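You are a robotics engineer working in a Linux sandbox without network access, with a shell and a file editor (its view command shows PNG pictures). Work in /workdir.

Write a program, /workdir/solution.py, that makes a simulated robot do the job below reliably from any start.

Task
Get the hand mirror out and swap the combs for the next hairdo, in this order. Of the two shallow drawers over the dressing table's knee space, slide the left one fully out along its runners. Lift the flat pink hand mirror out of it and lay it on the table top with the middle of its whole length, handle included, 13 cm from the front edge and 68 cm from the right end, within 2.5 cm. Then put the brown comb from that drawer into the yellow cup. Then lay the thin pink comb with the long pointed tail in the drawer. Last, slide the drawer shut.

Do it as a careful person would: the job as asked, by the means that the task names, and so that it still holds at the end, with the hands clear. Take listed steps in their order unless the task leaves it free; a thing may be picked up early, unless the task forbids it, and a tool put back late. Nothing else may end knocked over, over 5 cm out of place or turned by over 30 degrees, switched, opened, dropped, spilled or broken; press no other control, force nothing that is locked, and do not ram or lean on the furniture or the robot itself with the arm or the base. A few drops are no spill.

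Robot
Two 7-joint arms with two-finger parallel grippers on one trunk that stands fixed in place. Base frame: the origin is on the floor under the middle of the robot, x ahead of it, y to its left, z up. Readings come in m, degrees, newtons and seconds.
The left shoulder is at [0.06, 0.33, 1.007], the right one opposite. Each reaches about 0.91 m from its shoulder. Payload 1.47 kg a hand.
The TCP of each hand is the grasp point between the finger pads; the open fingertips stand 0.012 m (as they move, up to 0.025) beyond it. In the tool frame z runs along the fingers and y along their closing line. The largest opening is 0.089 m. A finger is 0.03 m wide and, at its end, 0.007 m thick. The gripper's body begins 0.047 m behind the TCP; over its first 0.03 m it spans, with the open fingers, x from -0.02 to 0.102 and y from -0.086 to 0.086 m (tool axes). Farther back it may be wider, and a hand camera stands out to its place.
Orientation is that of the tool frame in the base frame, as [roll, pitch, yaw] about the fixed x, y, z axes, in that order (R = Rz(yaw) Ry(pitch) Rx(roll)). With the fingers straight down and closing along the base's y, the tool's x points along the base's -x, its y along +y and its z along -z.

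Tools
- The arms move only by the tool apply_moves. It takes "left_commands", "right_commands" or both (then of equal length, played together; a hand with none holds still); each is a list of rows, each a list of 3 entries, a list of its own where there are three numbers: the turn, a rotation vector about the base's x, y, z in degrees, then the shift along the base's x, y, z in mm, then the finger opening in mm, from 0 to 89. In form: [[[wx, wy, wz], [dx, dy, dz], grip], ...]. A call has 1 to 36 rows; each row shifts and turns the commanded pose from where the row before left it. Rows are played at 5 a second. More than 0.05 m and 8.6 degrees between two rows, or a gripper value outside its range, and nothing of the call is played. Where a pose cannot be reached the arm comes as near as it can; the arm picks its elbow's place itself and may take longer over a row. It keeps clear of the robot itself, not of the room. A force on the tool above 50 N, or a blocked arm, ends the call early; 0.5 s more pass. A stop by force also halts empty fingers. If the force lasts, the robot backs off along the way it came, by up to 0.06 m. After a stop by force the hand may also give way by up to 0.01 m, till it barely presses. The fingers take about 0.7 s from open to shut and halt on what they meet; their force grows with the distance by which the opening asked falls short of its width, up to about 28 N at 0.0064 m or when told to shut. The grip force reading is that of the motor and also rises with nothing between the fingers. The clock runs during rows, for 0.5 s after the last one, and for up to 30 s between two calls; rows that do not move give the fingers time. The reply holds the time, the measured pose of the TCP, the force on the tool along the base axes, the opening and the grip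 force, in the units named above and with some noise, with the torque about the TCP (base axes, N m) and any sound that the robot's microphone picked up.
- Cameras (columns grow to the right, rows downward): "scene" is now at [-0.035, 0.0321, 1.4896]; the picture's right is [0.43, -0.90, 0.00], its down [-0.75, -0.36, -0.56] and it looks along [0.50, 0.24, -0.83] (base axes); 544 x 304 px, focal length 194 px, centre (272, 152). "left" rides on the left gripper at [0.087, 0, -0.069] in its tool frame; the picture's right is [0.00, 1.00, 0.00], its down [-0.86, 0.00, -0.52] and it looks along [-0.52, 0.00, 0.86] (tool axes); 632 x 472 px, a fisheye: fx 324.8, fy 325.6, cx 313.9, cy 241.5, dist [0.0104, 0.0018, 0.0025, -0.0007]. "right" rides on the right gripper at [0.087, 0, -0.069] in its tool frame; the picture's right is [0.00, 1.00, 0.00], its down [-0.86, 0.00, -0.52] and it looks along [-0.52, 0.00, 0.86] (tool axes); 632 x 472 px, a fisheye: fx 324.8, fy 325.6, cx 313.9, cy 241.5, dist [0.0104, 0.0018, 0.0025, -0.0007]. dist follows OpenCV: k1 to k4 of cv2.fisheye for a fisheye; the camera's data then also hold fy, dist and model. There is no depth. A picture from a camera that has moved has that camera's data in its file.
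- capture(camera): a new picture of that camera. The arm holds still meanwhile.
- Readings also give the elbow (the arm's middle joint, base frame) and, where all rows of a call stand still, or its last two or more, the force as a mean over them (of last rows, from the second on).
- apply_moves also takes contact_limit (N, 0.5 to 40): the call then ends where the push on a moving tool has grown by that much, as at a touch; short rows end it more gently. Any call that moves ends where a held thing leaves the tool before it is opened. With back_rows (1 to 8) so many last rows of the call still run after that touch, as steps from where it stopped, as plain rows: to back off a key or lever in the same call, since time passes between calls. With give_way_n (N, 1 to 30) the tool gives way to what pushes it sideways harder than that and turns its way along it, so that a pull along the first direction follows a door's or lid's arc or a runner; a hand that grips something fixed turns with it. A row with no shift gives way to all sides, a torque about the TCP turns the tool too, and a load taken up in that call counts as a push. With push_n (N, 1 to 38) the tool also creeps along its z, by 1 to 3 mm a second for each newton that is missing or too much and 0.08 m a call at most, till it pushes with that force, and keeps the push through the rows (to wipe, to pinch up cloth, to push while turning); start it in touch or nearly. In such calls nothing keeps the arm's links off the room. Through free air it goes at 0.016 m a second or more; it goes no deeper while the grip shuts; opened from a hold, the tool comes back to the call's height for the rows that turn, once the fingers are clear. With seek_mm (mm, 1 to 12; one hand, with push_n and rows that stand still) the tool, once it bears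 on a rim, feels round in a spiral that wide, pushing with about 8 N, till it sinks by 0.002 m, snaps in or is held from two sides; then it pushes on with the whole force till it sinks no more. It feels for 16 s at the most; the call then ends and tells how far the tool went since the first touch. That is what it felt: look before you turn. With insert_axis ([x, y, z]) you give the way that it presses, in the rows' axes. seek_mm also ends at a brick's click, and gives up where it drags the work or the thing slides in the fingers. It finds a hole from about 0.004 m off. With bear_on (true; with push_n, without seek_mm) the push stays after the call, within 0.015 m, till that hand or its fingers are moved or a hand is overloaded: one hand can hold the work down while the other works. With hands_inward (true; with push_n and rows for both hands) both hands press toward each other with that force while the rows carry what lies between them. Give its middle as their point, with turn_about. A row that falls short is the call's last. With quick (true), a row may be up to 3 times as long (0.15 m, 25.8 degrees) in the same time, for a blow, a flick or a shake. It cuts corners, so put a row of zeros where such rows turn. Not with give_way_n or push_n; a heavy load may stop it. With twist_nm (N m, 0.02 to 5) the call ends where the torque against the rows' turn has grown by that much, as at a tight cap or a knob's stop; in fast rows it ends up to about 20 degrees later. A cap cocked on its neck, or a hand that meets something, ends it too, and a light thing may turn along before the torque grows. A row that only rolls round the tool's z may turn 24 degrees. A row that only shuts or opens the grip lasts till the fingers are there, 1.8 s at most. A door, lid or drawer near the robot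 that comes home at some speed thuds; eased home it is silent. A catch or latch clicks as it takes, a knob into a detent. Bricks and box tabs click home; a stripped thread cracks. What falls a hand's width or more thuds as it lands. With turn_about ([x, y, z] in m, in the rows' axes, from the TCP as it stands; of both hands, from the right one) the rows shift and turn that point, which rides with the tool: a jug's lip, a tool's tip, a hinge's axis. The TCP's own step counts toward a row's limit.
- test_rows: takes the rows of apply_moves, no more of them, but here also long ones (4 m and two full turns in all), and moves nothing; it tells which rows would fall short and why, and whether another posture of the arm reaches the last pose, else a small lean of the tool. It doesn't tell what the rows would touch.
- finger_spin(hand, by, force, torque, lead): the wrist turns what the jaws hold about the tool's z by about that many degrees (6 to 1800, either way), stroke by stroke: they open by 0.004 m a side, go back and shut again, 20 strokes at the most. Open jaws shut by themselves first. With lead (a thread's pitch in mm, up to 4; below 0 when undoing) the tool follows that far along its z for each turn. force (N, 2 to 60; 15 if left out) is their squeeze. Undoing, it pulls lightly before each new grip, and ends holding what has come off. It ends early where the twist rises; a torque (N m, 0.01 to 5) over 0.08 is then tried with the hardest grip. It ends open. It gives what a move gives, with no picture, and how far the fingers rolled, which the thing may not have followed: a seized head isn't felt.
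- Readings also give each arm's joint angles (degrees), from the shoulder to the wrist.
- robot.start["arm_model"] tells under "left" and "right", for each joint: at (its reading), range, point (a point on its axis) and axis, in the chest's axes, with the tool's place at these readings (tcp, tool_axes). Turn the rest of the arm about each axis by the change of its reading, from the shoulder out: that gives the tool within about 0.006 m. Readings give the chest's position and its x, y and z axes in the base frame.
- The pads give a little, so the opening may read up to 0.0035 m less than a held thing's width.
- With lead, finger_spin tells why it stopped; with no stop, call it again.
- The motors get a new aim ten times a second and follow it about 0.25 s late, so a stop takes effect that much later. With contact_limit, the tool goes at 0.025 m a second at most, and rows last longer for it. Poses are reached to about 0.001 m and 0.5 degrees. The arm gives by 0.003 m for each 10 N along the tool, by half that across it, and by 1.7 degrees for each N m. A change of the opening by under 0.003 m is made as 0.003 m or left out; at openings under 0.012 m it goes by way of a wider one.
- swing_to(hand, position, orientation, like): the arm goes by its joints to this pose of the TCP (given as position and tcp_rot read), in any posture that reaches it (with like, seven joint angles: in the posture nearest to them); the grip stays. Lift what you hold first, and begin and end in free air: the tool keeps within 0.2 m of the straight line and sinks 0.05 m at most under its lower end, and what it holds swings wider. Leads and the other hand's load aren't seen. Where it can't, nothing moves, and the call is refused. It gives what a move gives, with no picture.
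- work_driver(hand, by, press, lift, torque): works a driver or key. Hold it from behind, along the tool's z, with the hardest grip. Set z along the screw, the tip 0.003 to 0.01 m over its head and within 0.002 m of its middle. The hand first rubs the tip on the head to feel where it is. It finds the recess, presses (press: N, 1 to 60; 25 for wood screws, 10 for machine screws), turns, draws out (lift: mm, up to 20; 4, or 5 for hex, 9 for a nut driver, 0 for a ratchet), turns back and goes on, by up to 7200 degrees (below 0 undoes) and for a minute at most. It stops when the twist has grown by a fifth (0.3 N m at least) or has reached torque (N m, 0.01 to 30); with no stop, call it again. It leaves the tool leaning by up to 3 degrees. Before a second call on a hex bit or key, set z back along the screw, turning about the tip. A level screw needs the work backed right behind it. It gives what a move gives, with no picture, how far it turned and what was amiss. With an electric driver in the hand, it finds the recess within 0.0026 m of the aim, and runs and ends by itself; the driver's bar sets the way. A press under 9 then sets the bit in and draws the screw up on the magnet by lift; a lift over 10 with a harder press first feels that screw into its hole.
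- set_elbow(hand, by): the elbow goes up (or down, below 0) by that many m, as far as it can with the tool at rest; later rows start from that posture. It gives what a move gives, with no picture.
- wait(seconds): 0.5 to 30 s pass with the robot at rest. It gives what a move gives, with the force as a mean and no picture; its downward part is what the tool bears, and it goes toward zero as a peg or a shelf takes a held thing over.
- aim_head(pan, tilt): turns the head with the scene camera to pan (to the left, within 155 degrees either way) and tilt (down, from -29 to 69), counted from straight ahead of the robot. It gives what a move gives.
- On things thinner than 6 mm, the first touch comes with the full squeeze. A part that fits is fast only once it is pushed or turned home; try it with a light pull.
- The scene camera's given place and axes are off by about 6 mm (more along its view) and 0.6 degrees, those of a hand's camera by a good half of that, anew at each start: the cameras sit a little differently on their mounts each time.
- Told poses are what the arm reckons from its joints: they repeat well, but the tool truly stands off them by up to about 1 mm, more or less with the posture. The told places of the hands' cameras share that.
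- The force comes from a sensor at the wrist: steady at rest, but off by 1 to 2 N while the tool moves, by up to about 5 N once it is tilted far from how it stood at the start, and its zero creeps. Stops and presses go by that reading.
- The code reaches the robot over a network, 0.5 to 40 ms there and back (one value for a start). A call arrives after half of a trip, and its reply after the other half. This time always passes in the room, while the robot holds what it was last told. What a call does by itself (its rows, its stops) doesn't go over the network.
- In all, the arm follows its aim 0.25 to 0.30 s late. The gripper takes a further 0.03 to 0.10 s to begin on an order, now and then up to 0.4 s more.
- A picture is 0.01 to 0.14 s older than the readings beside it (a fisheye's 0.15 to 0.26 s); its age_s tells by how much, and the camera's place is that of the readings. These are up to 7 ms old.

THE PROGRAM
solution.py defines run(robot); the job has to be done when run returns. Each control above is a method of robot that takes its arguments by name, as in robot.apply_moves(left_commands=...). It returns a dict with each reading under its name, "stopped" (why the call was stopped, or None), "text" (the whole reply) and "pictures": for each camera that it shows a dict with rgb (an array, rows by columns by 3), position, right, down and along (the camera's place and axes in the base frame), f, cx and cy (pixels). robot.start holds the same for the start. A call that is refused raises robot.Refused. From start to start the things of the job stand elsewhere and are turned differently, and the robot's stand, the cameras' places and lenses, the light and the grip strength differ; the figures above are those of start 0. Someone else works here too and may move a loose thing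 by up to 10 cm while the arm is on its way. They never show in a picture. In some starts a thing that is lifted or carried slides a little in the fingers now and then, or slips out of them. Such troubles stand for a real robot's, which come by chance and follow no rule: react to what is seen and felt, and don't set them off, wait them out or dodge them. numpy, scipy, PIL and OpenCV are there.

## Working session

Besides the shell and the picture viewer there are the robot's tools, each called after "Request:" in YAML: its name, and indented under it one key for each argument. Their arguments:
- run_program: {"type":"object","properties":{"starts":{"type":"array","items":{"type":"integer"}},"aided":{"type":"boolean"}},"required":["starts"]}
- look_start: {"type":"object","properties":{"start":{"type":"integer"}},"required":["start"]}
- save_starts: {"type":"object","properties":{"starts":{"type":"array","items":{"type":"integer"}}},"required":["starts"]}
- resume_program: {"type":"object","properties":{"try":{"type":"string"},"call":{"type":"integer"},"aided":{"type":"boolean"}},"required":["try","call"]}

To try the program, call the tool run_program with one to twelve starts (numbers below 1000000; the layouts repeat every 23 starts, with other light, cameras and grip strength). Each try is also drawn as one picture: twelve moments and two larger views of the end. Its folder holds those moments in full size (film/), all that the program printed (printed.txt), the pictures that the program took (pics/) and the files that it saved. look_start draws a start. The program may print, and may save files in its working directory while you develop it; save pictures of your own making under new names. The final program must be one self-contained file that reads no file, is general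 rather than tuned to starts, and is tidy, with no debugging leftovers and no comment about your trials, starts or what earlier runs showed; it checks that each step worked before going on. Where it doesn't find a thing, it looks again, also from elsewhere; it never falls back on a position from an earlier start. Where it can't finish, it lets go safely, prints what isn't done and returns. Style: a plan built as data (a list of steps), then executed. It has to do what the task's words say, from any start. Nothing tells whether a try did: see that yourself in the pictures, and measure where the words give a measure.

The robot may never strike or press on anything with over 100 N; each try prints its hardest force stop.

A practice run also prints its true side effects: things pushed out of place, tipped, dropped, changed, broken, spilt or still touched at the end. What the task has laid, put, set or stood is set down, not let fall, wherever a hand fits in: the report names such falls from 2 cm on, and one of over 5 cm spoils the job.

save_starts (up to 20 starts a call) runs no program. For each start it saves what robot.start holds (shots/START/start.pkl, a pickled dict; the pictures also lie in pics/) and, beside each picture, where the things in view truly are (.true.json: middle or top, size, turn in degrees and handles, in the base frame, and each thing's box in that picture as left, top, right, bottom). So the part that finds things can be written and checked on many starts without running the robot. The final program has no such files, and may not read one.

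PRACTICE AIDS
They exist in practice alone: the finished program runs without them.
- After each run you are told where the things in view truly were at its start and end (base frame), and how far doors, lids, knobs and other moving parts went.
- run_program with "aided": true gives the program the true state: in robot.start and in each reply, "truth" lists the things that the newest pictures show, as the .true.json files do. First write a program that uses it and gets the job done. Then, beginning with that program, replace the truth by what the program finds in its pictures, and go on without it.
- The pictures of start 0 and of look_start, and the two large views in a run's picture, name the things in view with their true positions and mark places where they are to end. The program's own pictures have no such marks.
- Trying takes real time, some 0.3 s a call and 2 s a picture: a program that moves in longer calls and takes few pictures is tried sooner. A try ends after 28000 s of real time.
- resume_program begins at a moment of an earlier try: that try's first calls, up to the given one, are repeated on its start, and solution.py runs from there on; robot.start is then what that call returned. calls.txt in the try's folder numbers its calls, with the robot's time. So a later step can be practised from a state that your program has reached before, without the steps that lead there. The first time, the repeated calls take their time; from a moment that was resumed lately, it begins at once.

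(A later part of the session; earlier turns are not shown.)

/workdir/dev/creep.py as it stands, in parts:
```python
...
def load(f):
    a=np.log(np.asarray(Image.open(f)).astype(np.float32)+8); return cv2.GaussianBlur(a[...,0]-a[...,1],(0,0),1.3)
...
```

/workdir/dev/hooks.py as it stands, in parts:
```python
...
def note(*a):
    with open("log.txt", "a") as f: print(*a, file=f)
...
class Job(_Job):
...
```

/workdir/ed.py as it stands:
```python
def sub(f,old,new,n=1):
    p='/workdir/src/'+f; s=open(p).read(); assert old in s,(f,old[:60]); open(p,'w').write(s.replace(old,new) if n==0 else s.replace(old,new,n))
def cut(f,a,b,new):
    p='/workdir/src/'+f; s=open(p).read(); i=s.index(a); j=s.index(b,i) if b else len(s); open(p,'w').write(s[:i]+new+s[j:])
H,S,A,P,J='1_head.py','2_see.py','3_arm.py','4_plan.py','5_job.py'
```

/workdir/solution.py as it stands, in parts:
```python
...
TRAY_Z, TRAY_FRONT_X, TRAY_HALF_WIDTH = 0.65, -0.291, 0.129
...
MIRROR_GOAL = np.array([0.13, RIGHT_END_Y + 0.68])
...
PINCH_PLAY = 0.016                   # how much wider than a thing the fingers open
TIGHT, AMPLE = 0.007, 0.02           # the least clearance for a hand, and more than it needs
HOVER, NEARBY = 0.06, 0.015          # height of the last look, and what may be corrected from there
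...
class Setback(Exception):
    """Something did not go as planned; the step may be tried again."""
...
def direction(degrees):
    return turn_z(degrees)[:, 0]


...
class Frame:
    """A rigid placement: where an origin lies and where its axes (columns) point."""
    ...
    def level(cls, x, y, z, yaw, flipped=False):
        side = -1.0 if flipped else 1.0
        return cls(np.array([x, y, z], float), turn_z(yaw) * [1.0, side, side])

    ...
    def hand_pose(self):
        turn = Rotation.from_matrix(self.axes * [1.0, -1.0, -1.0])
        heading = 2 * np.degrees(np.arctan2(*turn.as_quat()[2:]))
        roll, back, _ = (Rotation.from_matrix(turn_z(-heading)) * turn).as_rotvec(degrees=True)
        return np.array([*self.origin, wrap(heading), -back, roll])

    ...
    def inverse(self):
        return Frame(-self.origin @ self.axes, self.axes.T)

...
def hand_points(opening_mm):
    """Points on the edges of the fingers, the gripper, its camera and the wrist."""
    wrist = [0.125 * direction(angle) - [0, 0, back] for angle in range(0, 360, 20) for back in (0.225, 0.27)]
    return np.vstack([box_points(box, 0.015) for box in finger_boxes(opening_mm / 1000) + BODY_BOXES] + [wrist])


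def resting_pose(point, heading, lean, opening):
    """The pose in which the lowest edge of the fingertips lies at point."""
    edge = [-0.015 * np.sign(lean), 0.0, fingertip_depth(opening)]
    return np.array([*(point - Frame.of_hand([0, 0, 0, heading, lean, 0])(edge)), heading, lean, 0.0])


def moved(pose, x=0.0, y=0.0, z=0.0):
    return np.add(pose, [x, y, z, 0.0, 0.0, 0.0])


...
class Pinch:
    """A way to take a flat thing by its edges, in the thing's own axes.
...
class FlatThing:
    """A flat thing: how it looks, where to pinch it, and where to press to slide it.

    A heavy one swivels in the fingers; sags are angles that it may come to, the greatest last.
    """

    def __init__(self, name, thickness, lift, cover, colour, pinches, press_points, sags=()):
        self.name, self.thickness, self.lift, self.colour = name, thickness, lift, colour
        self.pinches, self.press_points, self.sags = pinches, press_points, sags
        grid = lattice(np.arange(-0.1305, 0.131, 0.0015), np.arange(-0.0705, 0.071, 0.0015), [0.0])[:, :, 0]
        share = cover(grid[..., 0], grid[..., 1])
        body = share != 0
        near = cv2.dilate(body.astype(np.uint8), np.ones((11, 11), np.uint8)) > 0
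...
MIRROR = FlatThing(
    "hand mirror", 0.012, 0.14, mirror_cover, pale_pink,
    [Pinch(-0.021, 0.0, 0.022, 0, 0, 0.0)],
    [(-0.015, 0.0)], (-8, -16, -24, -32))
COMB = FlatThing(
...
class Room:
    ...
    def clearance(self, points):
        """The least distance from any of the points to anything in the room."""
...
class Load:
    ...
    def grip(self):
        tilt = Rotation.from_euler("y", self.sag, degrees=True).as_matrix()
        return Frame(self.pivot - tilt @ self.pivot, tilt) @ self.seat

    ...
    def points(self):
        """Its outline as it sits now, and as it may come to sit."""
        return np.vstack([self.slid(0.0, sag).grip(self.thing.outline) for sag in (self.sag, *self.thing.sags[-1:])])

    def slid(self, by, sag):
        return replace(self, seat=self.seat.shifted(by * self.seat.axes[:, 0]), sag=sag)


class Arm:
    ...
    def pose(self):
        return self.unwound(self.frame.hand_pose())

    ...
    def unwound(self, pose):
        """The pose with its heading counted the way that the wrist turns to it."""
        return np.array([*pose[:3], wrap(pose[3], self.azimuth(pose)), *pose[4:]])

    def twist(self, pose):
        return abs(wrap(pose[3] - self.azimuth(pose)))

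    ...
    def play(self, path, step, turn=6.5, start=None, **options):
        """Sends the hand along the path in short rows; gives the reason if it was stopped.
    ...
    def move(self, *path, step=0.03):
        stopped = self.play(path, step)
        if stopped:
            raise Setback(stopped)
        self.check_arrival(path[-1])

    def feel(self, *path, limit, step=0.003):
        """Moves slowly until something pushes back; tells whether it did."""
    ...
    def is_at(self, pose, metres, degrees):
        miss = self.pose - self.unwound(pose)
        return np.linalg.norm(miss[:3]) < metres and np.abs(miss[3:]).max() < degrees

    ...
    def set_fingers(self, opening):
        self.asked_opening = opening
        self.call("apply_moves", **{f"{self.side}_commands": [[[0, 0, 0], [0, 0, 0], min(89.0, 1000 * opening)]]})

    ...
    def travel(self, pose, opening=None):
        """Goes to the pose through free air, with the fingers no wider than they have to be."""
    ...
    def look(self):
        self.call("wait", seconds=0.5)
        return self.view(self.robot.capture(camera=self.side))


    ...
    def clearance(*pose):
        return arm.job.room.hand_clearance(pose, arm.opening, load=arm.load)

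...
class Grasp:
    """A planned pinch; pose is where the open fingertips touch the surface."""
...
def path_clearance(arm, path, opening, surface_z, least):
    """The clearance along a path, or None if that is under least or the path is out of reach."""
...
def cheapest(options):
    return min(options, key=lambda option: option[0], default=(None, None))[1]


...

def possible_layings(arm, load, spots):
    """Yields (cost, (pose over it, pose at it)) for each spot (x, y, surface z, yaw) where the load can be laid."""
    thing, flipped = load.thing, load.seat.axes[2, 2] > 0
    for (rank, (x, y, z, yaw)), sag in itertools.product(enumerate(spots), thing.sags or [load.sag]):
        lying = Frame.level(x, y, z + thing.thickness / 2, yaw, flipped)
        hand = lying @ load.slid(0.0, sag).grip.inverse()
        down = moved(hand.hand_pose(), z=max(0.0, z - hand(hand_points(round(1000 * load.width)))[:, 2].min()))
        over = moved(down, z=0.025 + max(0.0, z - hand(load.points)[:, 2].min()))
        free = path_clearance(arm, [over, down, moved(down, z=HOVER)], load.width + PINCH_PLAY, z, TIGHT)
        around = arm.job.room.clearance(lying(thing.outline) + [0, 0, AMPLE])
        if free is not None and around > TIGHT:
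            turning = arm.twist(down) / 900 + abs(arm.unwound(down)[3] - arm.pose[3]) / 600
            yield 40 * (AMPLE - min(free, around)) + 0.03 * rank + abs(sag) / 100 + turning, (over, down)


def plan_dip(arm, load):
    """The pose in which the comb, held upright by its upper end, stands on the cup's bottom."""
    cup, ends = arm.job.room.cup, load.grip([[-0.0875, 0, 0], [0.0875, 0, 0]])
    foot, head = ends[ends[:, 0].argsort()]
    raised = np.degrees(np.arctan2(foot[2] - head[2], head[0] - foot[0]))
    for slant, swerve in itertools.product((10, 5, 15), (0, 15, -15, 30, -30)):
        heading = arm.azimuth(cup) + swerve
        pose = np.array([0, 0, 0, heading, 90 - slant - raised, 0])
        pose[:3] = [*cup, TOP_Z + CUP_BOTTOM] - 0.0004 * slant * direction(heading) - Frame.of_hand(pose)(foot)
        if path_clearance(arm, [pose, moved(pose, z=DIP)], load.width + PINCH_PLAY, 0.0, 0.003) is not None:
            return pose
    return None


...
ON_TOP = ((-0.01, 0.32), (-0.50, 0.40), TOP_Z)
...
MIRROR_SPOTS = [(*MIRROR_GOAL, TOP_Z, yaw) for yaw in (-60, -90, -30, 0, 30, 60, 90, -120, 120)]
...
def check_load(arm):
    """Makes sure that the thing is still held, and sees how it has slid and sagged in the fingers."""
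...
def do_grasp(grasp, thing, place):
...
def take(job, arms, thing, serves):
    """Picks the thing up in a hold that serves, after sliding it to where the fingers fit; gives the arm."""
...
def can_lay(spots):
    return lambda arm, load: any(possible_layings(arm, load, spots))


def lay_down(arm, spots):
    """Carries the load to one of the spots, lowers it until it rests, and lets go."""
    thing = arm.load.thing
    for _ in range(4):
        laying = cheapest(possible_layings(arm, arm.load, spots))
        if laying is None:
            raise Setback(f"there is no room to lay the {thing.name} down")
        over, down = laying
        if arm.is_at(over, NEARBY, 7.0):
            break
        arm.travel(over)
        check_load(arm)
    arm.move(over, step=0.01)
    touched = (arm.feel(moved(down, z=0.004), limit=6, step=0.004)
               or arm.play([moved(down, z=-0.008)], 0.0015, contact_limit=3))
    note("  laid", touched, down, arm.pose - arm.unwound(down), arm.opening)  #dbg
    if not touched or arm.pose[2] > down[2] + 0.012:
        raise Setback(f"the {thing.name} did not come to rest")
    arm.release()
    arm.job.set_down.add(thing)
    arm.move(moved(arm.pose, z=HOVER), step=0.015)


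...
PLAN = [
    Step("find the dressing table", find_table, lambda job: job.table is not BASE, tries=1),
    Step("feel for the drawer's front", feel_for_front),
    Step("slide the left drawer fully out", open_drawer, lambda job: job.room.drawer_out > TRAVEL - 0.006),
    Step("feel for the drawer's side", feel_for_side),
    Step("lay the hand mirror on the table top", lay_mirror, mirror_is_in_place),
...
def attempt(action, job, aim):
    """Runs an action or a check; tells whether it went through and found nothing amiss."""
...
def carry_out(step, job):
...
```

```bash
cd /workdir && grep -n -i "force" runs/031_start1/calls.txt | cut -c1-200 | head -5; ls runs/031_start1; ./L 031_start1 "above|overload|50 N" 200 | head -5
cat > dev/exp_mirror.py <<'EOF'

def _run(robot):
    job = Job(robot)
    for step in PLAN[:4]: carry_out(step, job)
    arm = job.right; MIRROR.lift = 0.06
    def true():
        t = {t["name"]: t for t in job.readings["truth"]}["hand mirror"]
        return job.table.inverse()(t["centre"]), t["yaw"], t["tilt"]
    def drop():
        arm.play([np.array([*arm.pose[:2], 0.672, *arm.pose[3:]])], 0.005, contact_limit=8); arm.load = None; arm.set_fingers(0.04); arm.move(moved(arm.pose, z=0.03))
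    take(job, [arm], MIRROR, lambda a, l: True)
    arm.move(np.array([-0.19, 0.021, 0.735, -90, 0, 0]), step=0.01)
    drop(); arm.look()
    for lean, As in TRIALS:
        print("\nlean", lean, end=": ")
        for a in As:
            c, yaw, _ = true(); place = Frame.level(*c[:2], 0.656, yaw - job.table.yaw)
            pinch = Pinch(a, 0, 0.022, 0, lean, 0)
            g = Grasp(arm, resting_pose([*place([a + 0.015 * -np.sign(lean), 0, 0])[:2], TRAY_Z], place.yaw, lean, 0.04), 0.04, pinch)
            try:
                do_grasp(g, MIRROR, place); out = [round(1000 * arm.opening, 1), true()[2]]
                p = arm.pose
                arm.play([moved(p, z=0.035), p, moved(p, z=0.035), p], 0.035); out.append(true()[2])
                arm.move(np.array([-0.19, -a, p[2], -90, lean, 0]), step=0.005)
                print(round(a * 1000), *out, end=" | ")
            except Setback as e: print(round(a * 1000), "LOST", end=" | ")
            drop()
TRIALS = [(l, (-0.020, -0.022, -0.024, -0.026, -0.028, -0.031)) for l in (0, 4, -4, 8, -8, 13, -13, 20, -20)]
EOF
cat src/*.py dev/hooks.py dev/exp_mirror.py > solution.py && python3 -m py_compile solution.py && echo ok
```

```text
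calls.txt
film
film.png
log.txt
pics
printed.txt
solution.py
v004.pkl
v037.pkl
v041.pkl
v043.pkl
v051.pkl
v053.pkl
v065.pkl
/workdir/runs/031_start1
ok
```

Request:
run_program:
  starts: [1,17]
  aided: true

```text
start 1: the program ran to its end; ended at 1027 s after 655 calls; force stops 1, the hardest at 50 N; side effects: hand mirror was let fall 3 cm into its place; picture: runs/032_start1/film.png
truly, at the start (base frame, m): left shallow drawer middle [0.764, 0.082, 0.665], slid to 0.0 (shut 0.0, open 0.32); dressing table front strip top [0.73, -0.3, 0.76], turned -90.0 degrees; plastic cup middle [0.749, 0.18, 0.81], turned 10.0 degrees; pink tail comb middle [0.65, 0.062, 0.762], turned -112.0 degrees; tablet power button middle [0.51, 0.423, 0.951], slid to -0.0 (shut 0.0, open 0.001); grey tablet middle [0.455, 0.425, 0.856], turned -40.0 degrees; tray release button middle [0.397, 0.322, 0.74], slid to -0.0 (shut 0.0, open 0.006); grey tablet stand middle [0.452, 0.421, 0.813], turned -40.0 degrees
truly, at the end (base frame, m): left shallow drawer middle [0.444, 0.082, 0.665], slid to 0.3195 (shut 0.0, open 0.32); hand mirror middle [0.403, 0.095, 0.656], turned -82.0 degrees; dressing table front strip top [0.73, -0.3, 0.76], turned -90.0 degrees; comb middle [0.548, 0.115, 0.652], turned -47.0 degrees; plastic cup middle [0.749, 0.18, 0.81], turned 10.0 degrees; pink tail comb middle [0.65, 0.062, 0.762], turned -112.0 degrees; left shallow drawer tray top [0.503, 0.082, 0.65], turned -90.0 degrees; tablet power button middle [0.51, 0.423, 0.951], slid to -0.0 (shut 0.0, open 0.001); tray release button middle [0.397, 0.322, 0.74], slid to -0.0 (shut 0.0, open 0.006); grey tablet middle [0.455, 0.425, 0.856], turned -40.0 degrees;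 nail brush middle [0.658, 0.082, 0.667], turned -90.0 degrees; grey tablet stand middle [0.452, 0.421, 0.813], turned -40.0 degrees; white teddy bear middle [0.771, 0.535, 0.816]; pink silk peony middle [0.86, 0.63, 0.937], turned -63.0 degrees; high chair tray middle [0.399, 0.478, 0.741], slid to 0.0 (shut 0.0, open 0.07); cream heart pot middle [0.885, 0.608, 0.914], turned -90.0 degrees
truly, parts that move: left shallow drawer slides from 0 (shut) to 320 (open) mm: 0 at the start, 0 to 320 on the way, 319.5 at the end; tablet power button slides from 0 (shut) to 1 (open) mm: -0 at the start, -0 to -0 on the way, -0 at the end; tray release button slides from 0 (shut) to 6 (open) mm: -0 at the start, -0 to -0 on the way, -0 at the end; high chair tray slides from 0 (shut) to 70 (open) mm: 0 at the start, 0 to 0 on the way, 0 at the end; right little drawer slides from 0 (shut) to 52 (open) mm: 0 at the start, 0 to 0 on the way, 0 at the end; middle little drawer slides from 0 (shut) to 52 (open) mm: 0 at the start, 0 to 0 on the way, 0 at the end; right shallow drawer slides from 0 (shut) to 320 (open) mm: 0 at the start, 0 to 0 on the way, 0 at the end

lean 0: -20 21.8 22 23 | -22 21.1 12 12 | -24 20.8 0 0 | -26 21.1 23 22 | -28 21.1 22 22 | -31 22.1 22 22 | 
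lean 4: -20 21.1 17 17 | -22 21.1 0 0 | -24 20.8 1 22 | -26 21.1 22 22 | -28 21.8 22 22 | -31 22.1 22 21 | 
lean -4: -20 22.4 30 32 | -22 20.8 0 0 | -24 20.8 0 0 | -26 21.1 22 22 | -28 21.1 22 22 | -31 22.1 22 21 | 
lean 8: -20 21.1 6 6 | -22 20.8 0 0 | -24 20.8 23 23 | -26 21.1 22 22 | -28 21.8 22 22 | -31 22.1 22 22 | 
lean -8: -20 22.7 0 31 | -22 21.1 0 0 | -24 20.8 23 23 | -26 21.1 23 23 | -28 21.1 23 22 | -31 21.8 22 22 | 
lean 13: -20 20.8 23 23 | -22 20.8 23 23 | -24 21.1 23 23 | -26 21.1 22 22 | -28 21.8 22 22 | -31 22.1 22 21 | 
lean -13: -20 22.4 30 32 | -22 21.1 27 27 | -24 20.5 0 0 | -26 19.5 7 7 | -28 19.2 9 9 | -31 LOST | 
lean 20: -20 20.8 23 23 | -22 20.8 23 23 | -24 21.1 23 22 | -26 21.8 22 22 | -28 21.8 22 22 | -31 22.1 22 21 | 
lean -20: -20 22.7 30 33 | -22 21.8 7 7 | -24 20.8 5 5 | -26 19.8 0 0 | -28 19.5 0 0 | -31 LOST |

start 17: the program ran to its end; ended at 1044 s after 645 calls; force stops 0; side effects: none; picture: runs/032_start17/film.png
truly, at the start (base frame, m): left shallow drawer middle [0.764, 0.132, 0.665], slid to 0.0 (shut 0.0, open 0.32); dressing table front strip top [0.73, -0.25, 0.76], turned -90.0 degrees; plastic cup middle [0.793, 0.185, 0.81], turned 98.0 degrees; pink tail comb middle [0.657, 0.239, 0.762], turned -63.0 degrees; tablet power button middle [0.509, 0.473, 0.951], slid to -0.0 (shut 0.0, open 0.001); grey tablet middle [0.455, 0.475, 0.856], turned -39.0 degrees; tray release button middle [0.397, 0.372, 0.74], slid to -0.0 (shut 0.0, open 0.006); grey tablet stand middle [0.452, 0.471, 0.813], turned -39.0 degrees
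truly, at the end (base frame, m): left shallow drawer middle [0.444, 0.132, 0.665], slid to 0.3197 (shut 0.0, open 0.32); hand mirror middle [0.385, 0.144, 0.656], turned -81.0 degrees; dressing table front strip top [0.73, -0.25, 0.76], turned -90.0 degrees; comb middle [0.541, 0.132, 0.652], turned -85.0 degrees; plastic cup middle [0.793, 0.185, 0.81], turned 98.0 degrees; pink tail comb middle [0.657, 0.239, 0.762], turned -63.0 degrees; left shallow drawer tray top [0.502, 0.132, 0.65], turned -90.0 degrees; tablet power button middle [0.509, 0.473, 0.951], slid to -0.0 (shut 0.0, open 0.001); tray release button middle [0.397, 0.372, 0.74], slid to -0.0 (shut 0.0, open 0.006); nail brush middle [0.631, 0.132, 0.667], turned -90.0 degrees; grey tablet middle [0.455, 0.475, 0.856], turned -39.0 degrees; grey tablet stand middle [0.452, 0.471, 0.813], turned -39.0 degrees; white teddy bear middle [0.771, 0.585, 0.816]; pink silk peony middle [0.86, 0.68, 0.937], turned -63.0 degrees; high chair tray middle [0.399, 0.528, 0.741], slid to 0.0 (shut 0.0, open 0.07); cream heart pot middle [0.885, 0.658, 0.914], turned -90.0 degrees
truly, parts that move: left shallow drawer slides from 0 (shut) to 320 (open) mm: 0 at the start, 0 to 320 on the way, 319.7 at the end; tablet power button slides from 0 (shut) to 1 (open) mm: -0 at the start, -0 to -0 on the way, -0 at the end; tray release button slides from 0 (shut) to 6 (open) mm: -0 at the start, -0 to -0 on the way, -0 at the end; high chair tray slides from 0 (shut) to 70 (open) mm: 0 at the start, 0 to 0 on the way, 0 at the end; right little drawer slides from 0 (shut) to 52 (open) mm: 0 at the start, 0 to 0 on the way, 0 at the end; middle little drawer slides from 0 (shut) to 52 (open) mm: 0 at the start, 0 to 0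 on the way, 0 at the end; right shallow drawer slides from 0 (shut) to 320 (open) mm: 0 at the start, 0 to 0 on the way, 0 at the end

lean 0: -20 21.3 0 0 | -22 20.7 0 0 | -24 20.7 23 23 | -26 21.3 22 22 | -28 21.7 22 22 | -31 22.0 22 22 | 
lean 4: -20 21.3 22 22 | -22 20.7 0 0 | -24 21.3 23 23 | -26 21.3 23 22 | -28 21.7 22 22 | -31 22.0 22 22 | 
lean -4: -20 21.7 26 26 | -22 20.7 0 0 | -24 20.7 23 23 | -26 21.3 22 22 | -28 21.7 22 22 | -31 22.0 22 21 | 
lean 8: -20 20.7 0 1 | -22 20.7 23 23 | -24 21.3 23 23 | -26 21.3 22 22 | -28 21.7 22 22 | -31 22.4 22 21 | 
lean -8: -20 21.3 24 24 | -22 20.7 0 0 | -24 20.7 23 23 | -26 21.3 22 22 | -28 21.3 22 22 | -31 22.0 22 22 | 
lean 13: -20 20.7 23 23 | -22 21.3 23 23 | -24 21.3 23 23 | -26 21.7 22 22 | -28 21.7 22 21 | -31 22.0 22 22 | 
lean -13: -20 22.0 30 31 | -22 21.7 0 1 | -24 20.3 0 0 | -26 19.6 8 8 | -28 19.2 9 9 | -31 LOST | 
lean 20: -20 20.7 24 23 | -22 21.3 23 23 | -24 21.3 22 22 | -26 21.7 22 22 | -28 22.0 22 22 | -31 22.4 21 21 | 
lean -20: -20 22.4 30 33 | -22 21.3 29 29 | -24 20.3 4 4 | -26 19.6 0 0 | -28 19.6 0 0 | -31 LOST |
```

```bash
cd /workdir
cat H; cat dev/hooks.py | head -70; ./L 030_start20 "." 190 | grep -v "route\|mount\|drawer out" | sed -n 20,110p
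```

```text
#!/bin/bash
# H pattern : grips and how long they held
for s in "$@"; do echo $s; /workdir/L $s "STEP lay the hand" 250 | grep -E '^[0-9]+ [lr] t|action Grasp' | sed -E 's/^([0-9]+) ([lr]) t([0-9.]+) \[[-0-9.]+ [-0-9.]+ ([0-9.]+).* F \[([^]]*)\] o ([0-9.]+) ([0-9.]+).*/\1 \2 \3 \6 \7 \4 \5/; s/.*along=([-0-9.]+).*heading=([0-9]+), lean=([-0-9]+).*/A a\1 h\2 l\3/' | awk '$1=="A"{a=$0;next} {h=($5>12&&$4>0.003); if(h&&!p){t0=$3;s=$1" "$2" o"$4" f"$5" z"$6" Fz"$9} if(!h&&p&&a){print "  ",a,s,"held",$3-t0,($4<0.003?"LOST":"ok"),"z"$6;a=""} p=h; t=$3} END{if(p)print "  ",a,s,"still held",t-t0}'; done


# ---- dev hooks
import pickle, time as _time
np.set_printoptions(suppress=True, linewidth=250, precision=4)
_S = {"truth": {}, "n": 0, "job": None, "origin": None}
def note(*a):
    with open("log.txt", "a") as f: print(*a, file=f)
_NAMES = {"hand mirror": "hand mirror", "brown comb": "comb", "tail comb": "pink tail comb"}
def note_load(arm):
    f = arm.frame @ arm.load.grip
    t = _S["truth"].get(_NAMES[arm.load.thing.name])
    if t: note("  load est", f.origin, "sag", arm.load.sag, "true", arm.job.table.inverse()(t["centre"]), t.get("tilt"))
class _Proxy:
    def __init__(s, r): s.r = r; s.start = r.start; s.Refused = r.Refused
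    def __getattr__(s, name):
        def f(**k):
            rep = getattr(s.r, name)(**k); _S["n"] += 1; job = _S["job"]; inv = job.table.inverse()
            if name == "capture":
                T = {t["name"]: t for t in rep.get("truth", [])}; _S["truth"] = T
                arm = getattr(job, k["camera"], None)
                pic = dict(rep["pictures"][k["camera"]])
                pickle.dump({"mount": arm and arm.mount_error, "pic": pic, "truth": T, "table": (job.table.origin, job.table.axes), "readings": {a: b for a, b in job.readings.items() if a not in ("pictures", "truth")},
                             "load": arm and arm.load and (arm.load.thing.name, arm.load.seat.origin, arm.load.seat.axes, arm.load.pivot, arm.load.sag)}, open("v%03d.pkl" % _S["n"], "wb"))
                note(_S["n"], "capture", k["camera"], *[f"| {n} {inv(T[n]['centre'])} {T[n].get('yaw')} {T[n].get('tilt')}" for n in ("hand mirror", "comb", "pink tail comb", "plastic cup") if n in T])
            elif name != "wait":
                h = k.get("hand") or ("left" if "left_commands" in k else "right")
                fr = inv @ Frame(np.array(rep[h + "_position"]), Rotation.from_euler("xyz", rep[h + "_tcp_rot"], degrees=True).as_matrix()); p = fr.hand_pose()
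                note(_S["n"], name[:5], h[0], "t%.1f" % rep["time"], p[:3], np.round(p[3:]), "F", rep[h + "_contact_force"], "o", rep[h + "_opening"], rep[h + "_grasp_force"],
                     "q", [round(q) for q in rep[h + "_joint angles"]], "ez %.2f" % rep[h + "_elbow"][2], {a: b for a, b in k.items() if a in ("contact_limit", "give_way_n")} or "", (rep["stopped"] or "")[:140], rep.get("sound") or rep.get("sounds") or "")
            return rep
        return f
_Job, _run = Job, run
class Job(_Job):
    def __init__(s, r): _S["job"] = s; super().__init__(r)
def run(robot):
    t0 = _time.process_time()
    try: _run(_Proxy(robot))
    finally: note("cpu", _time.process_time() - t0)
14 r t26.2 [-0.0353 -0.0001 0.693 ] [90. -0. -48.] F [2.1, 0.8, -0.1] o 0.0096 19.8 q [73, 57, -39, 102, -96, 8, 62] ez 1.13 
15 r t29.2 [-0.136 0.0001 0.6935] [90. -1. -49.] F [16.9, 3.6, 0.1] o 0.0096 19.5 q [85, 48, -37, 117, -99, 17, 70] ez 1.17 {'give_way_n': 5} 
16 r t30.4 [-0.1361 0.0002 0.6935] [90. -1. -49.] F [0.9, -2.9, 1.3] o 0.0096 19.8 q [85, 48, -37, 117, -98, 18, 70] ez 1.17 
17 r t31.7 [-0.1364 0.0012 0.6935] [90. -1. -49.] F [0.3, -0.1, 0.0] o 0.0204 0.0 q [85, 48, -36, 117, -98, 18, 69] ez 1.17 
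18 r t33.1 [-0.1747 0.0006 0.7266] [90. -1. -49.] F [-0.1, -0.3, 0.0] o 0.0204 0.0 q [91, 39, -37, 125, -93, 22, 64] ez 1.21 
19 r t35.6 [-0.1743 0.0006 1.0497] [90. -1. -49.] F [0.2, -0.4, -0.1] o 0.0204 0.2 q [100, -12, -38, 126, -65, 56, 7] ez 1.30 
20 swing r t37.6 [-0.1412 0.0005 1.0493] [90. 0. 0.] F [-0.1, 0.0, -0.1] o 0.0204 0.1 q [37, 12, 7, 88, -1, 79, -47] ez 1.28 
21 r t40.4 [-0.1413 -0.0004 0.7451] [90. 0. -13.] F [-0.1, -0.1, 0.0] o 0.0204 0.1 q [44, 30, 0, 120, -24, 22, -25] ez 1.24 
22 r t41.2 [-0.1359 -0.0002 0.7225] [90. 0. -13.] F [-0.2, 0.2, 0.2] o 0.0204 0.0 q [44, 33, -1, 119, -25, 20, -24] ez 1.22 
23 r t43.7 [-0.1311 -0.0001 0.6953] [90. 0. -13.] F [-0.2, 0.1, 0.1] o 0.0204 0.2 q [44, 38, -2, 117, -26, 17, -23] ez 1.21 lim8 
24 r t44.7 [-0.1288 -0.0002 0.6962] [90. 0. -13.] F [3.5, 1.9, 0.0] o 0.0096 20.1 q [44, 38, -2, 116, -26, 17, -24] ez 1.21 
25 r t49.6 [-0.3306 0.0004 0.6963] [90. 0. -15.] F [16.6, -1.4, -0.2] o 0.0096 20.0 q [78, 26, -17, 141, -38, 9, 10] ez 1.25 {'give_way_n': 5} 
26 r t52.8 [-0.349 0.0004 0.6965] [90. 0. -15.] F [26.5, -1.3, 0.1] o 0.0096 19.2 q [82, 25, -18, 142, -39, 9, 14] ez 1.25 lim12 
27 r t54.4 [-0.3491 0.0003 0.6964] [91. 0. -16.] F [-0.3, -4.2, 4.3] o 0.0096 19.9 q [83, 26, -20, 142, -41, 9, 16] ez 1.25 
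28 r t55.7 [-0.3491 0.0004 0.6964] [91. 0. -16.] F [0.0, -0.1, 0.0] o 0.0204 0.1 q [83, 26, -20, 142, -41, 9, 16] ez 1.25 
29 r t57.2 [-0.3632 0.0015 0.7436] [91. 0. -16.] F [0.0, 0.1, -0.1] o 0.0204 0.1 q [82, 15, -15, 145, -37, 18, 12] ez 1.28 
STEP feel for the drawer's side
30 r t58.2 [-0.3632 0.0016 0.7437] [91. 0. -16.] F [-0.3, 0.0, -0.1] o 0.0115 0.1 q [82, 15, -15, 145, -37, 18, 12] ez 1.28 
31 r t61.8 [-0.1495 -0.0936 0.7194] [90. 0. -0.] F [-0.1, 0.2, 0.3] o 0.0115 0.0 q [41, 28, -6, 127, 6, 25, -60] ez 1.24 
32 r t64.5 [-0.1503 -0.1179 0.7193] [90. 0. -0.] F [0.2, 0.9, 0.1] o 0.0115 0.1 q [38, 26, -5, 130, 6, 24, -63] ez 1.25 lim4 TOUCH11
 table by touch [0.5988 0.0321 0. ] 0.15
33 r t65.2 [-0.1491 -0.0947 0.7397] [90. -0. 0.] F [-0.5, 0.1, -0.1] o 0.0115 0.1 q [41, 24, -6, 128, 5, 28, -59] ez 1.25 
STEP lay the hand mirror on the table top
34 l t66.0 [-0.0195 0.3596 1.0501] [-0. 30. -22.] F [0.4, -0.2, 0.0] o 0.0888 0.1 q [-4, -8, -12, 122, 38, 47, -37] ez 1.30 
35 r t71.4 [-0.1681 0.0009 0.8804] [180. 0. -0.] F [0.1, 0.3, -0.2] o 0.0115 0.1 q [26, 16, 20, 113, -6, 52, -131] ez 1.28 
36 r t72.8 [-0.1679 0.0004 0.8804] [-180. 0. -0.] F [0.0, 0.2, 0.1] o 0.0888 0.0 q [26, 16, 20, 113, -6, 52, -131] ez 1.28 
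38 capture right | hand mirror [-0.2298 0.0015 0.656 ] -90.0 0 | comb [-0.1158 -0.0108 0.652 ] 84.0 0 | pink tail comb [0.1194 0.0835 0.762 ] 118.0 0 | plastic cup [0.128 -0.0835 0.81 ] 41.0
 find hand mirror [-0.2295 0.003 0.656 ] -90.6 likeness 0.88 contrast 0.83
 action Slide right [-0.2188 0.018 0.6888 0. 10. 0. ] None [0.045 0. 0. ]
39 r t75.8 [-0.1679 0.0004 0.8803] [-180. 0. -0.] F [0.1, 0.3, 0.2] o 0.0115 0.0 q [26, 16, 20, 113, -6, 52, -131] ez 1.28 
40 r t83.4 [-0.2293 0.0171 0.7556] [-0. 10. -0.] F [0.2, 0.3, 0.1] o 0.0115 0.0 q [83, 25, -29, 130, 9, 23, 49] ez 1.25 
42 capture left | hand mirror [-0.2298 0.0015 0.656 ] -90.0 0 | comb [-0.1158 -0.0108 0.652 ] 84.0 0 | pink tail comb [0.1194 0.0835 0.762 ] 118.0 0 | plastic cup [0.128 -0.0835 0.81 ] 41.0 
 cup [0.131 -0.0845] 0.85 0.00
44 capture right | hand mirror [-0.2298 0.0015 0.656 ] -90.0 0 | comb [-0.1158 -0.0108 0.652 ] 84.0 0 | pink tail comb [0.1194 0.0835 0.762 ] 118.0 0 | plastic cup [0.128 -0.0835 0.81 ] 41.0
 find hand mirror [-0.231 -0.0007 0.656 ] -90.6 likeness 0.78 contrast 0.73
 action Slide right [-0.2203 0.0142 0.6888 0. 10. 0. ] None [0.045 0. 0. ]
45 r t87.2 [-0.231 0.0144 0.7558] [-0. 10. 0.] F [-0.1, 0.2, 0.0] o 0.0115 0.0 q [83, 25, -29, 131, 9, 21, 49] ez 1.25 
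46 r t90.1 [-0.2204 0.0145 0.6972] [0. 10. -0.] F [0.1, 0.1, 0.2] o 0.0115 0.1 q [75, 34, -21, 127, 14, 15, 44] ez 1.22 lim5 
47 r t92.4 [-0.2206 0.0148 0.6886] [0. 10. 0.] F [-0.1, -0.2, 0.6] o 0.0115 0.0 q [75, 36, -20, 127, 14, 14, 45] ez 1.21 lim3 TOUCH9
48 r t95.3 [-0.1756 0.0136 0.7165] [0. 10. 0.] F [0.0, 0.1, 0.1] o 0.0115 0.1 q [70, 34, -21, 122, 12, 19, 41] ez 1.22 
 action Grasp right [-0.1858 0.0202 0.6739 -90.6 0. 0. ] Pinch(along=-0.021, across=0.0, width=0.022, heading=0, lean=0, cost=0.0) None
49 r t99.7 [-0.1857 0.0206 0.7345] [-91. -0. -0.] F [0.1, 0.4, 0.0] o 0.0115 0.1 q [82, 38, -36, 115, 36, 38, 113] ez 1.21 
50 r t100.7 [-0.1857 0.0207 0.7345] [-91. -0. -0.] F [0.1, 0.5, -0.1] o 0.0377 0.1 q [82, 38, -36, 115, 36, 38, 113] ez 1.21 
52 capture left | hand mirror [-0.1848 0.0023 0.656 ] -89.0 0 | comb [-0.1058 -0.0109 0.652 ] 89.0 0 | pink tail comb [0.1194 0.0835 0.762 ] 118.0 0 | plastic cup [0.128 -0.0835 0.81 ] 41.0 
 cup [0.132 -0.085] 0.85 0.00
54 capture right | hand mirror [-0.1848 0.0023 0.656 ] -89.0 0 | comb [-0.1058 -0.0109 0.652 ] 89.0 0 | pink tail comb [0.1194 0.0835 0.762 ] 118.0 0 | plastic cup [0.128 -0.0835 0.81 ] 41.0
 find hand mirror [-0.1852 0.0038 0.656 ] -89.4 likeness 0.87 contrast 0.85
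 action Grasp right [-0.1855 0.0247 0.6739 -89.4 0. 0. ] Pinch(along=-0.021, across=0.0, width=0.022, heading=0, lean=0, cost=0.0) None
55 r t104.7 [-0.1853 0.0247 0.7085] [-89. 0. -0.] F [0.2, 0.3, 0.2] o 0.0377 0.0 q [80, 42, -33, 113, 38, 36, 112] ez 1.20 
56 r t106.5 [-0.1851 0.0243 0.6798] [-90. 0. -0.] F [0.6, 0.2, 0.0] o 0.0377 0.1 q [78, 46, -30, 112, 40, 34, 110] ez 1.18 lim3 
57 r t108.2 [-0.1853 0.0262 0.6743] [-89. 0. 0.] F [0.1, 0.3, 0.5] o 0.0377 0.0 q [78, 46, -29, 112, 40, 33, 110] ez 1.18 lim3 TOUCH6
 touch True [0.0001 0.0015 0.0004 0.4503 0.1 0.3 ]
58 r t108.9 [-0.1856 0.025 0.6743] [-89. 0. 0.] F [0.2, 0.3, 0.1] o 0.0377 0.1 q [77, 46, -29, 112, 40, 32, 109] ez 1.18 
59 r t110.1 [-0.1859 0.0256 0.675 ] [-89. -0. 0.] F [-1.9, -0.6, 3.8] o 0.0209 19.6 q [77, 46, -29, 112, 40, 33, 109] ez 1.18 
60 r t113.6 [-0.1854 0.0246 0.8135] [-89. -0. 0.] F [-0.2, -0.3, -1.8] o 0.0209 20.0 q [86, 29, -42, 114, 26, 46, 119] ez 1.25 
61 r t116.3 [-0.0127 -0.0133 0.873 ] [-88. 0. 0.] F [0.0, 0.2, 0.0] o 0.0 16.1 q [62, 43, -40, 81, 28, 66, 106] ez 1.19 stopped in row 9 (right hand): the held thing left the tool; the comma
SETBACK lay the hand mirror on the table top stopped in row 9 (right hand): the held thing left the tool; the commanded pose is now the measured one
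63 r t118.3 [-0.0127 -0.0132 0.8731] [-88. 0. 0.] F [0.0, 0.4, 0.0] o 0.0139 0.0 q [62, 43, -40, 81, 28, 66, 106] ez 1.19 
64 r t119.6 [-0.013 -0.0133 0.9136] [-88. 0. 0.] F [-0.1, 0.2, -0.2] o 0.0139 0.0 q [61, 41, -41, 78, 26, 71, 107] ez 1.20 
65 r t121.2 [-0.0557 -0.0413 1.0501] [-88. 0. 1.] F [0.1, 0.4, -0.1] o 0.0139 0.1 q [66, 26, -44, 76, 18, 84, 111] ez 1.25 
66 swing r t124.9 [-0.0204 -0.4501 1.0504] [0. 30. 22.] F [0.3, 0.2, 0.2] o 0.0139 0.1 q [-3, -6, -16, 120, 38, 50, -40] ez 1.30 
67 r t126.2 [-0.02 -0.4501 1.0502] [0. 30. 22.] F [0.3, 0.0, 0.3] o 0.0888 0.0 q [-3, -6, -16, 120, 38, 50, -40] ez 1.30 
69 capture right | hand mirror [-0.1658 -0.0057 0.658 ] -81.0 177 | comb [-0.1058 -0.0109 0.652 ] 89.0 0 | pink tail comb [0.1194 0.0835 0.762 ] 118.0 0 | plastic cup [0.128 -0.0835 0.81 ] 4
 find hand mirror [0.1907 -0.2685 0.766 ] 146.4 likeness 0.14 contrast 0.07
70 swing r t131.2 [-0.1681 0.0009 1.0496] [-180. 0. 0.] F [0.2, 0.3, -0.1] o 0.0888 0.0 q [36, 8, 9, 94, -1, 79, -135] ez 1.29 
71 r t132.8 [-0.1677 -0.0009 0.8811] [180. -0. -0.] F [0.2, -0.2, -0.6] o 0.0888 0.2 q [35, 15, 10, 114, -3, 52, -134] ez 1.28 
73 capture right | hand mirror [-0.1658 -0.0057 0.658 ] -81.0 177 | comb [-0.1058 -0.0109 0.652 ] 89.0 0 | pink tail comb [0.1194 0.0835 0.762 ] 118.0 0 | plastic cup [0.128 -0.0835 0.81 ] 4
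 find hand mirror [-0.165 -0.0045 0.656 ] -81.0 likeness 0.90 contrast 0.87
STEP lay the hand mirror on the table top
75 capture right | hand mirror [-0.1658 -0.0057 0.658 ] -81.0 177 | comb [-0.1058 -0.0109 0.652 ] 89.0 0 | pink tail comb [0.1194 0.0835 0.762 ] 118.0 0 | plastic cup [0.128 -0.0835 0.81 ] 4
 find hand mirror [-0.165 -0.0045 0.656 ] -81.0 likeness 0.90 contrast 0.87
 action Grasp right [-0.1683 0.0162 0.6739 -81. 0. 0. ] Pinch(along=-0.021, across=0.0, width=0.022, heading=0, lean=0, cost=0.0) None
76 r t137.4 [-0.168 -0.0011 0.8806] [180. -0. -0.] F [0.0, 0.2, 0.0] o 0.0379 0.1 q [35, 15, 10, 114, -3, 52, -134] ez 1.28 
77 r t145.2 [-0.1679 0.0105 0.7342] [-5. -0. 0.] F [0.3, 0.5, -0.1] o 0.0379 0.2 q [74, 36, -29, 114, 30, 37, 30] ez 1.22 
78 r t148.4 [-0.1678 0.0156 0.7339] [-81. -0. -0.] F [0.0, 0.3, -0.1] o 0.0379 0.0 q [86, 43, -43, 112, 43, 42, 98] ez 1.19 
80 capture left | hand mirror [-0.1658 -0.0057 0.658 ] -81.0 177 | comb [-0.1058 -0.0109 0.652 ] 89.0 0 | pink tail comb [0.1194 0.0835 0.762 ] 118.0 0 | plastic cup [0.128 -0.0835 0.81 ] 41
 cup [0.132 -0.085] 0.85 0.00
82 capture right | hand mirror [-0.1658 -0.0057 0.658 ] -81.0 177 | comb [-0.1058 -0.0109 0.652 ] 89.0 0 | pink tail comb [0.1194 0.0835 0.762 ] 118.0 0 | plastic cup [0.128 -0.0835 0.81 ] 4
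 find hand mirror [-0.1665 -0.003 0.656 ] -81.0 likeness 0.86 contrast 0.84
 action Grasp right [-0.1698 0.0177 0.6739 -81. 0. 0. ] Pinch(along=-0.021, across=0.0, width=0.022, heading=0, lean=0, cost=0.0) None
83 r t152.3 [-0.1699 0.0176 0.7087] [-81. 0. 0.] F [0.1, 0.2, 0.0] o 0.0379 0.0 q [85, 47, -41, 111, 46, 41, 96] ez 1.18 
84 r t154.2 [-0.1696 0.0176 0.6806] [-81. -0. -0.] F [0.1, 0.1, 0.0] o 0.0379 0.0 q [82, 50, -38, 110, 49, 38, 94] ez 1.16 lim3 
85 r t156.0 [-0.1691 0.0176 0.6742] [-81. -0. -0.] F [0.0, 0.2, 0.2] o 0.0379 0.0 q [82, 50, -37, 109, 50, 38, 94] ez 1.16 lim3 TOUCH6
 touch True [0.0007 -0.0001 0.0003 0.0502 -0.2 -0.1 ]
86 r t156.8 [-0.1691 0.0176 0.6743] [-81. -0. -0.] F [0.1, 0.2, 0.0] o 0.0379 0.0 q [82, 50, -37, 109, 50, 38, 94] ez 1.16 
87 r t157.7 [-0.1692 0.0175 0.6753] [-81. -0. 0.] F [1.9, 0.8, 2.5] o 0.0209 19.8 q [82, 50, -37, 109, 50, 38, 95] ez 1.16 
88 r t161.3 [-0.1698 0.0173 0.8135] [-81. -0. -0.] F [-0.2, 0.3, -2.0] o 0.0209 19.6 q [92, 34, -51, 112, 35, 50, 103] ez 1.23 
89 r t165.6 [0.1178 -0.2585 0.8618] [-60. 9. 0.] F [0.2, 0.2, -0.2] o 0.0209 19.7 q [40, 52, -46, 73, 30, 65, 56] ez 1.16 
91 capture right | hand mirror [0.1275 -0.2765 0.822 ] -61.0 150 | comb [-0.1058 -0.0039 0.652 ] 88.0 0 | pink tail comb [0.1194 0.0835 0.762 ] 118.0 0 | plastic cup [0.128 -0.0835 0.81 ] 41
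 in hand 0.0050 -21.5 like 0.60 before 0.0 0.48
 load est [0.1321 -0.2826 0.8373] sag -21.5 true [0.1275 -0.2765 0.822 ] 150
```

```bash
cd /workdir && cat > e_tmp.py <<'EOF'
from ed import *
sub(S, '''    A heavy one swivels in the fingers; sags are angles that it may come to, the greatest last.
''', '''    A heavy one swivels in the fingers; sags are angles that it may come to.
''')
sub(S, '''    "hand mirror", 0.012, 0.14, mirror_cover, pale_pink,
    [Pinch(-0.021, 0.0, 0.022, 0, 0, 0.0)],
    [(-0.015, 0.0)], (-8, -16, -24, -32))''', '''    "hand mirror", 0.012, 0.16, mirror_cover, pale_pink,
    [Pinch(-0.020, 0.0, 0.022, 0, 0, 0.0)],
    [(-0.015, 0.0)], (-8, -16, -30, -55))''')
sub(A, "for sag in (self.sag, *self.thing.sags[-1:])])", "for sag in (self.sag, *self.thing.sags[-2:])])")
cut(P, "def possible_layings", "def plan_dip", '''def possible_layings(arm, load, spots):
    """Yields (cost, way down) for each spot (x, y, surface z, yaw) where the load can be laid.

    The way is an arc about the thing's far end, which touches first if the thing has sagged.
    """
    thing, flipped = load.thing, load.seat.axes[2, 2] > 0
    for (rank, (x, y, z, yaw)), sag in itertools.product(enumerate(spots), thing.sags[:-1] or [load.sag]):
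        lying = Frame.level(x, y, z + thing.thickness / 2, yaw, flipped)
        hand = lying @ load.slid(0.0, sag).grip.inverse()
        down = moved(hand.hand_pose(), z=max(0.0, z - hand(hand_points(round(1000 * load.width)))[:, 2].min()))
        hang = max(0.0, z - hand(load.points)[:, 2].min())
        arc = [moved(down, *6 * up ** 2 * direction(yaw)[:2], up + 0.004) for up in np.arange(0, hang + 0.01, 0.02)]
        way = [moved(arc[-1], z=0.02), *arc[::-1], down]
        free = path_clearance(arm, [*way, moved(down, z=HOVER)], load.width + PINCH_PLAY, z, TIGHT)
        around = arm.job.room.clearance(lying(thing.outline) + [0, 0, AMPLE])
        if free is not None and around > TIGHT:
            turning = arm.twist(down) / 900 + abs(arm.unwound(down)[3] - arm.pose[3]) / 600
            yield 40 * (AMPLE - min(free, around)) + 0.03 * rank + abs(sag) / 100 + turning, way


''')
cut(J, "        laying = cheapest(possible_layings(arm, arm.load, spots))", "    note(\"  laid\"", '''        way = cheapest(possible_layings(arm, arm.load, spots))
        if way is None:
            raise Setback(f"there is no room to lay the {thing.name} down")
        over, *arc, down = way
        if arm.is_at(over, NEARBY, 7.0):
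            break
        arm.travel(over)
        check_load(arm)
    arm.move(over, step=0.01)
    touched = (arm.feel(*arc, limit=18 if thing.sags else 6, step=0.005)
               or arm.play([moved(down, z=-0.008)], 0.0015, contact_limit=3))
''')
EOF
python3 e_tmp.py && cat > dev/exp_mirror.py <<'EOF'

def _run(robot):
    job = Job(robot)
    for step in PLAN[:4]: carry_out(step, job)
    arm = job.right
    def true():
        t = {t["name"]: t for t in job.readings["truth"]}["hand mirror"]
        return job.table.inverse()(t["centre"]), t["yaw"], t["tilt"]
    for a in (-0.020, -0.015, -0.017, -0.018, -0.019, -0.020, -0.021, -0.022, -0.023, -0.025, -0.027):
        MIRROR.pinches = [Pinch(a, 0.0, 0.022, 0, 0, 0.0)]
        try:
            take(job, [arm], MIRROR, can_lay(MIRROR_SPOTS)); out = [arm.opening, true()[2]]
            p = arm.pose
            arm.play([moved(p, z=0.035), p, moved(p, z=0.035), p], 0.035); out += [true()[2], arm.opening]
            lay_down(arm, MIRROR_SPOTS); job.whereabouts[MIRROR] = ON_TOP
            print(a, *out, (true()[0][:2] - MIRROR_GOAL).round(3))
        except Setback as e:
            print(a, str(e)[:60]); attempt(let_go, job, "let go")
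EOF
cat src/*.py dev/hooks.py dev/exp_mirror.py > solution.py && python3 -m py_compile solution.py && echo ok
```

```text
ok
```

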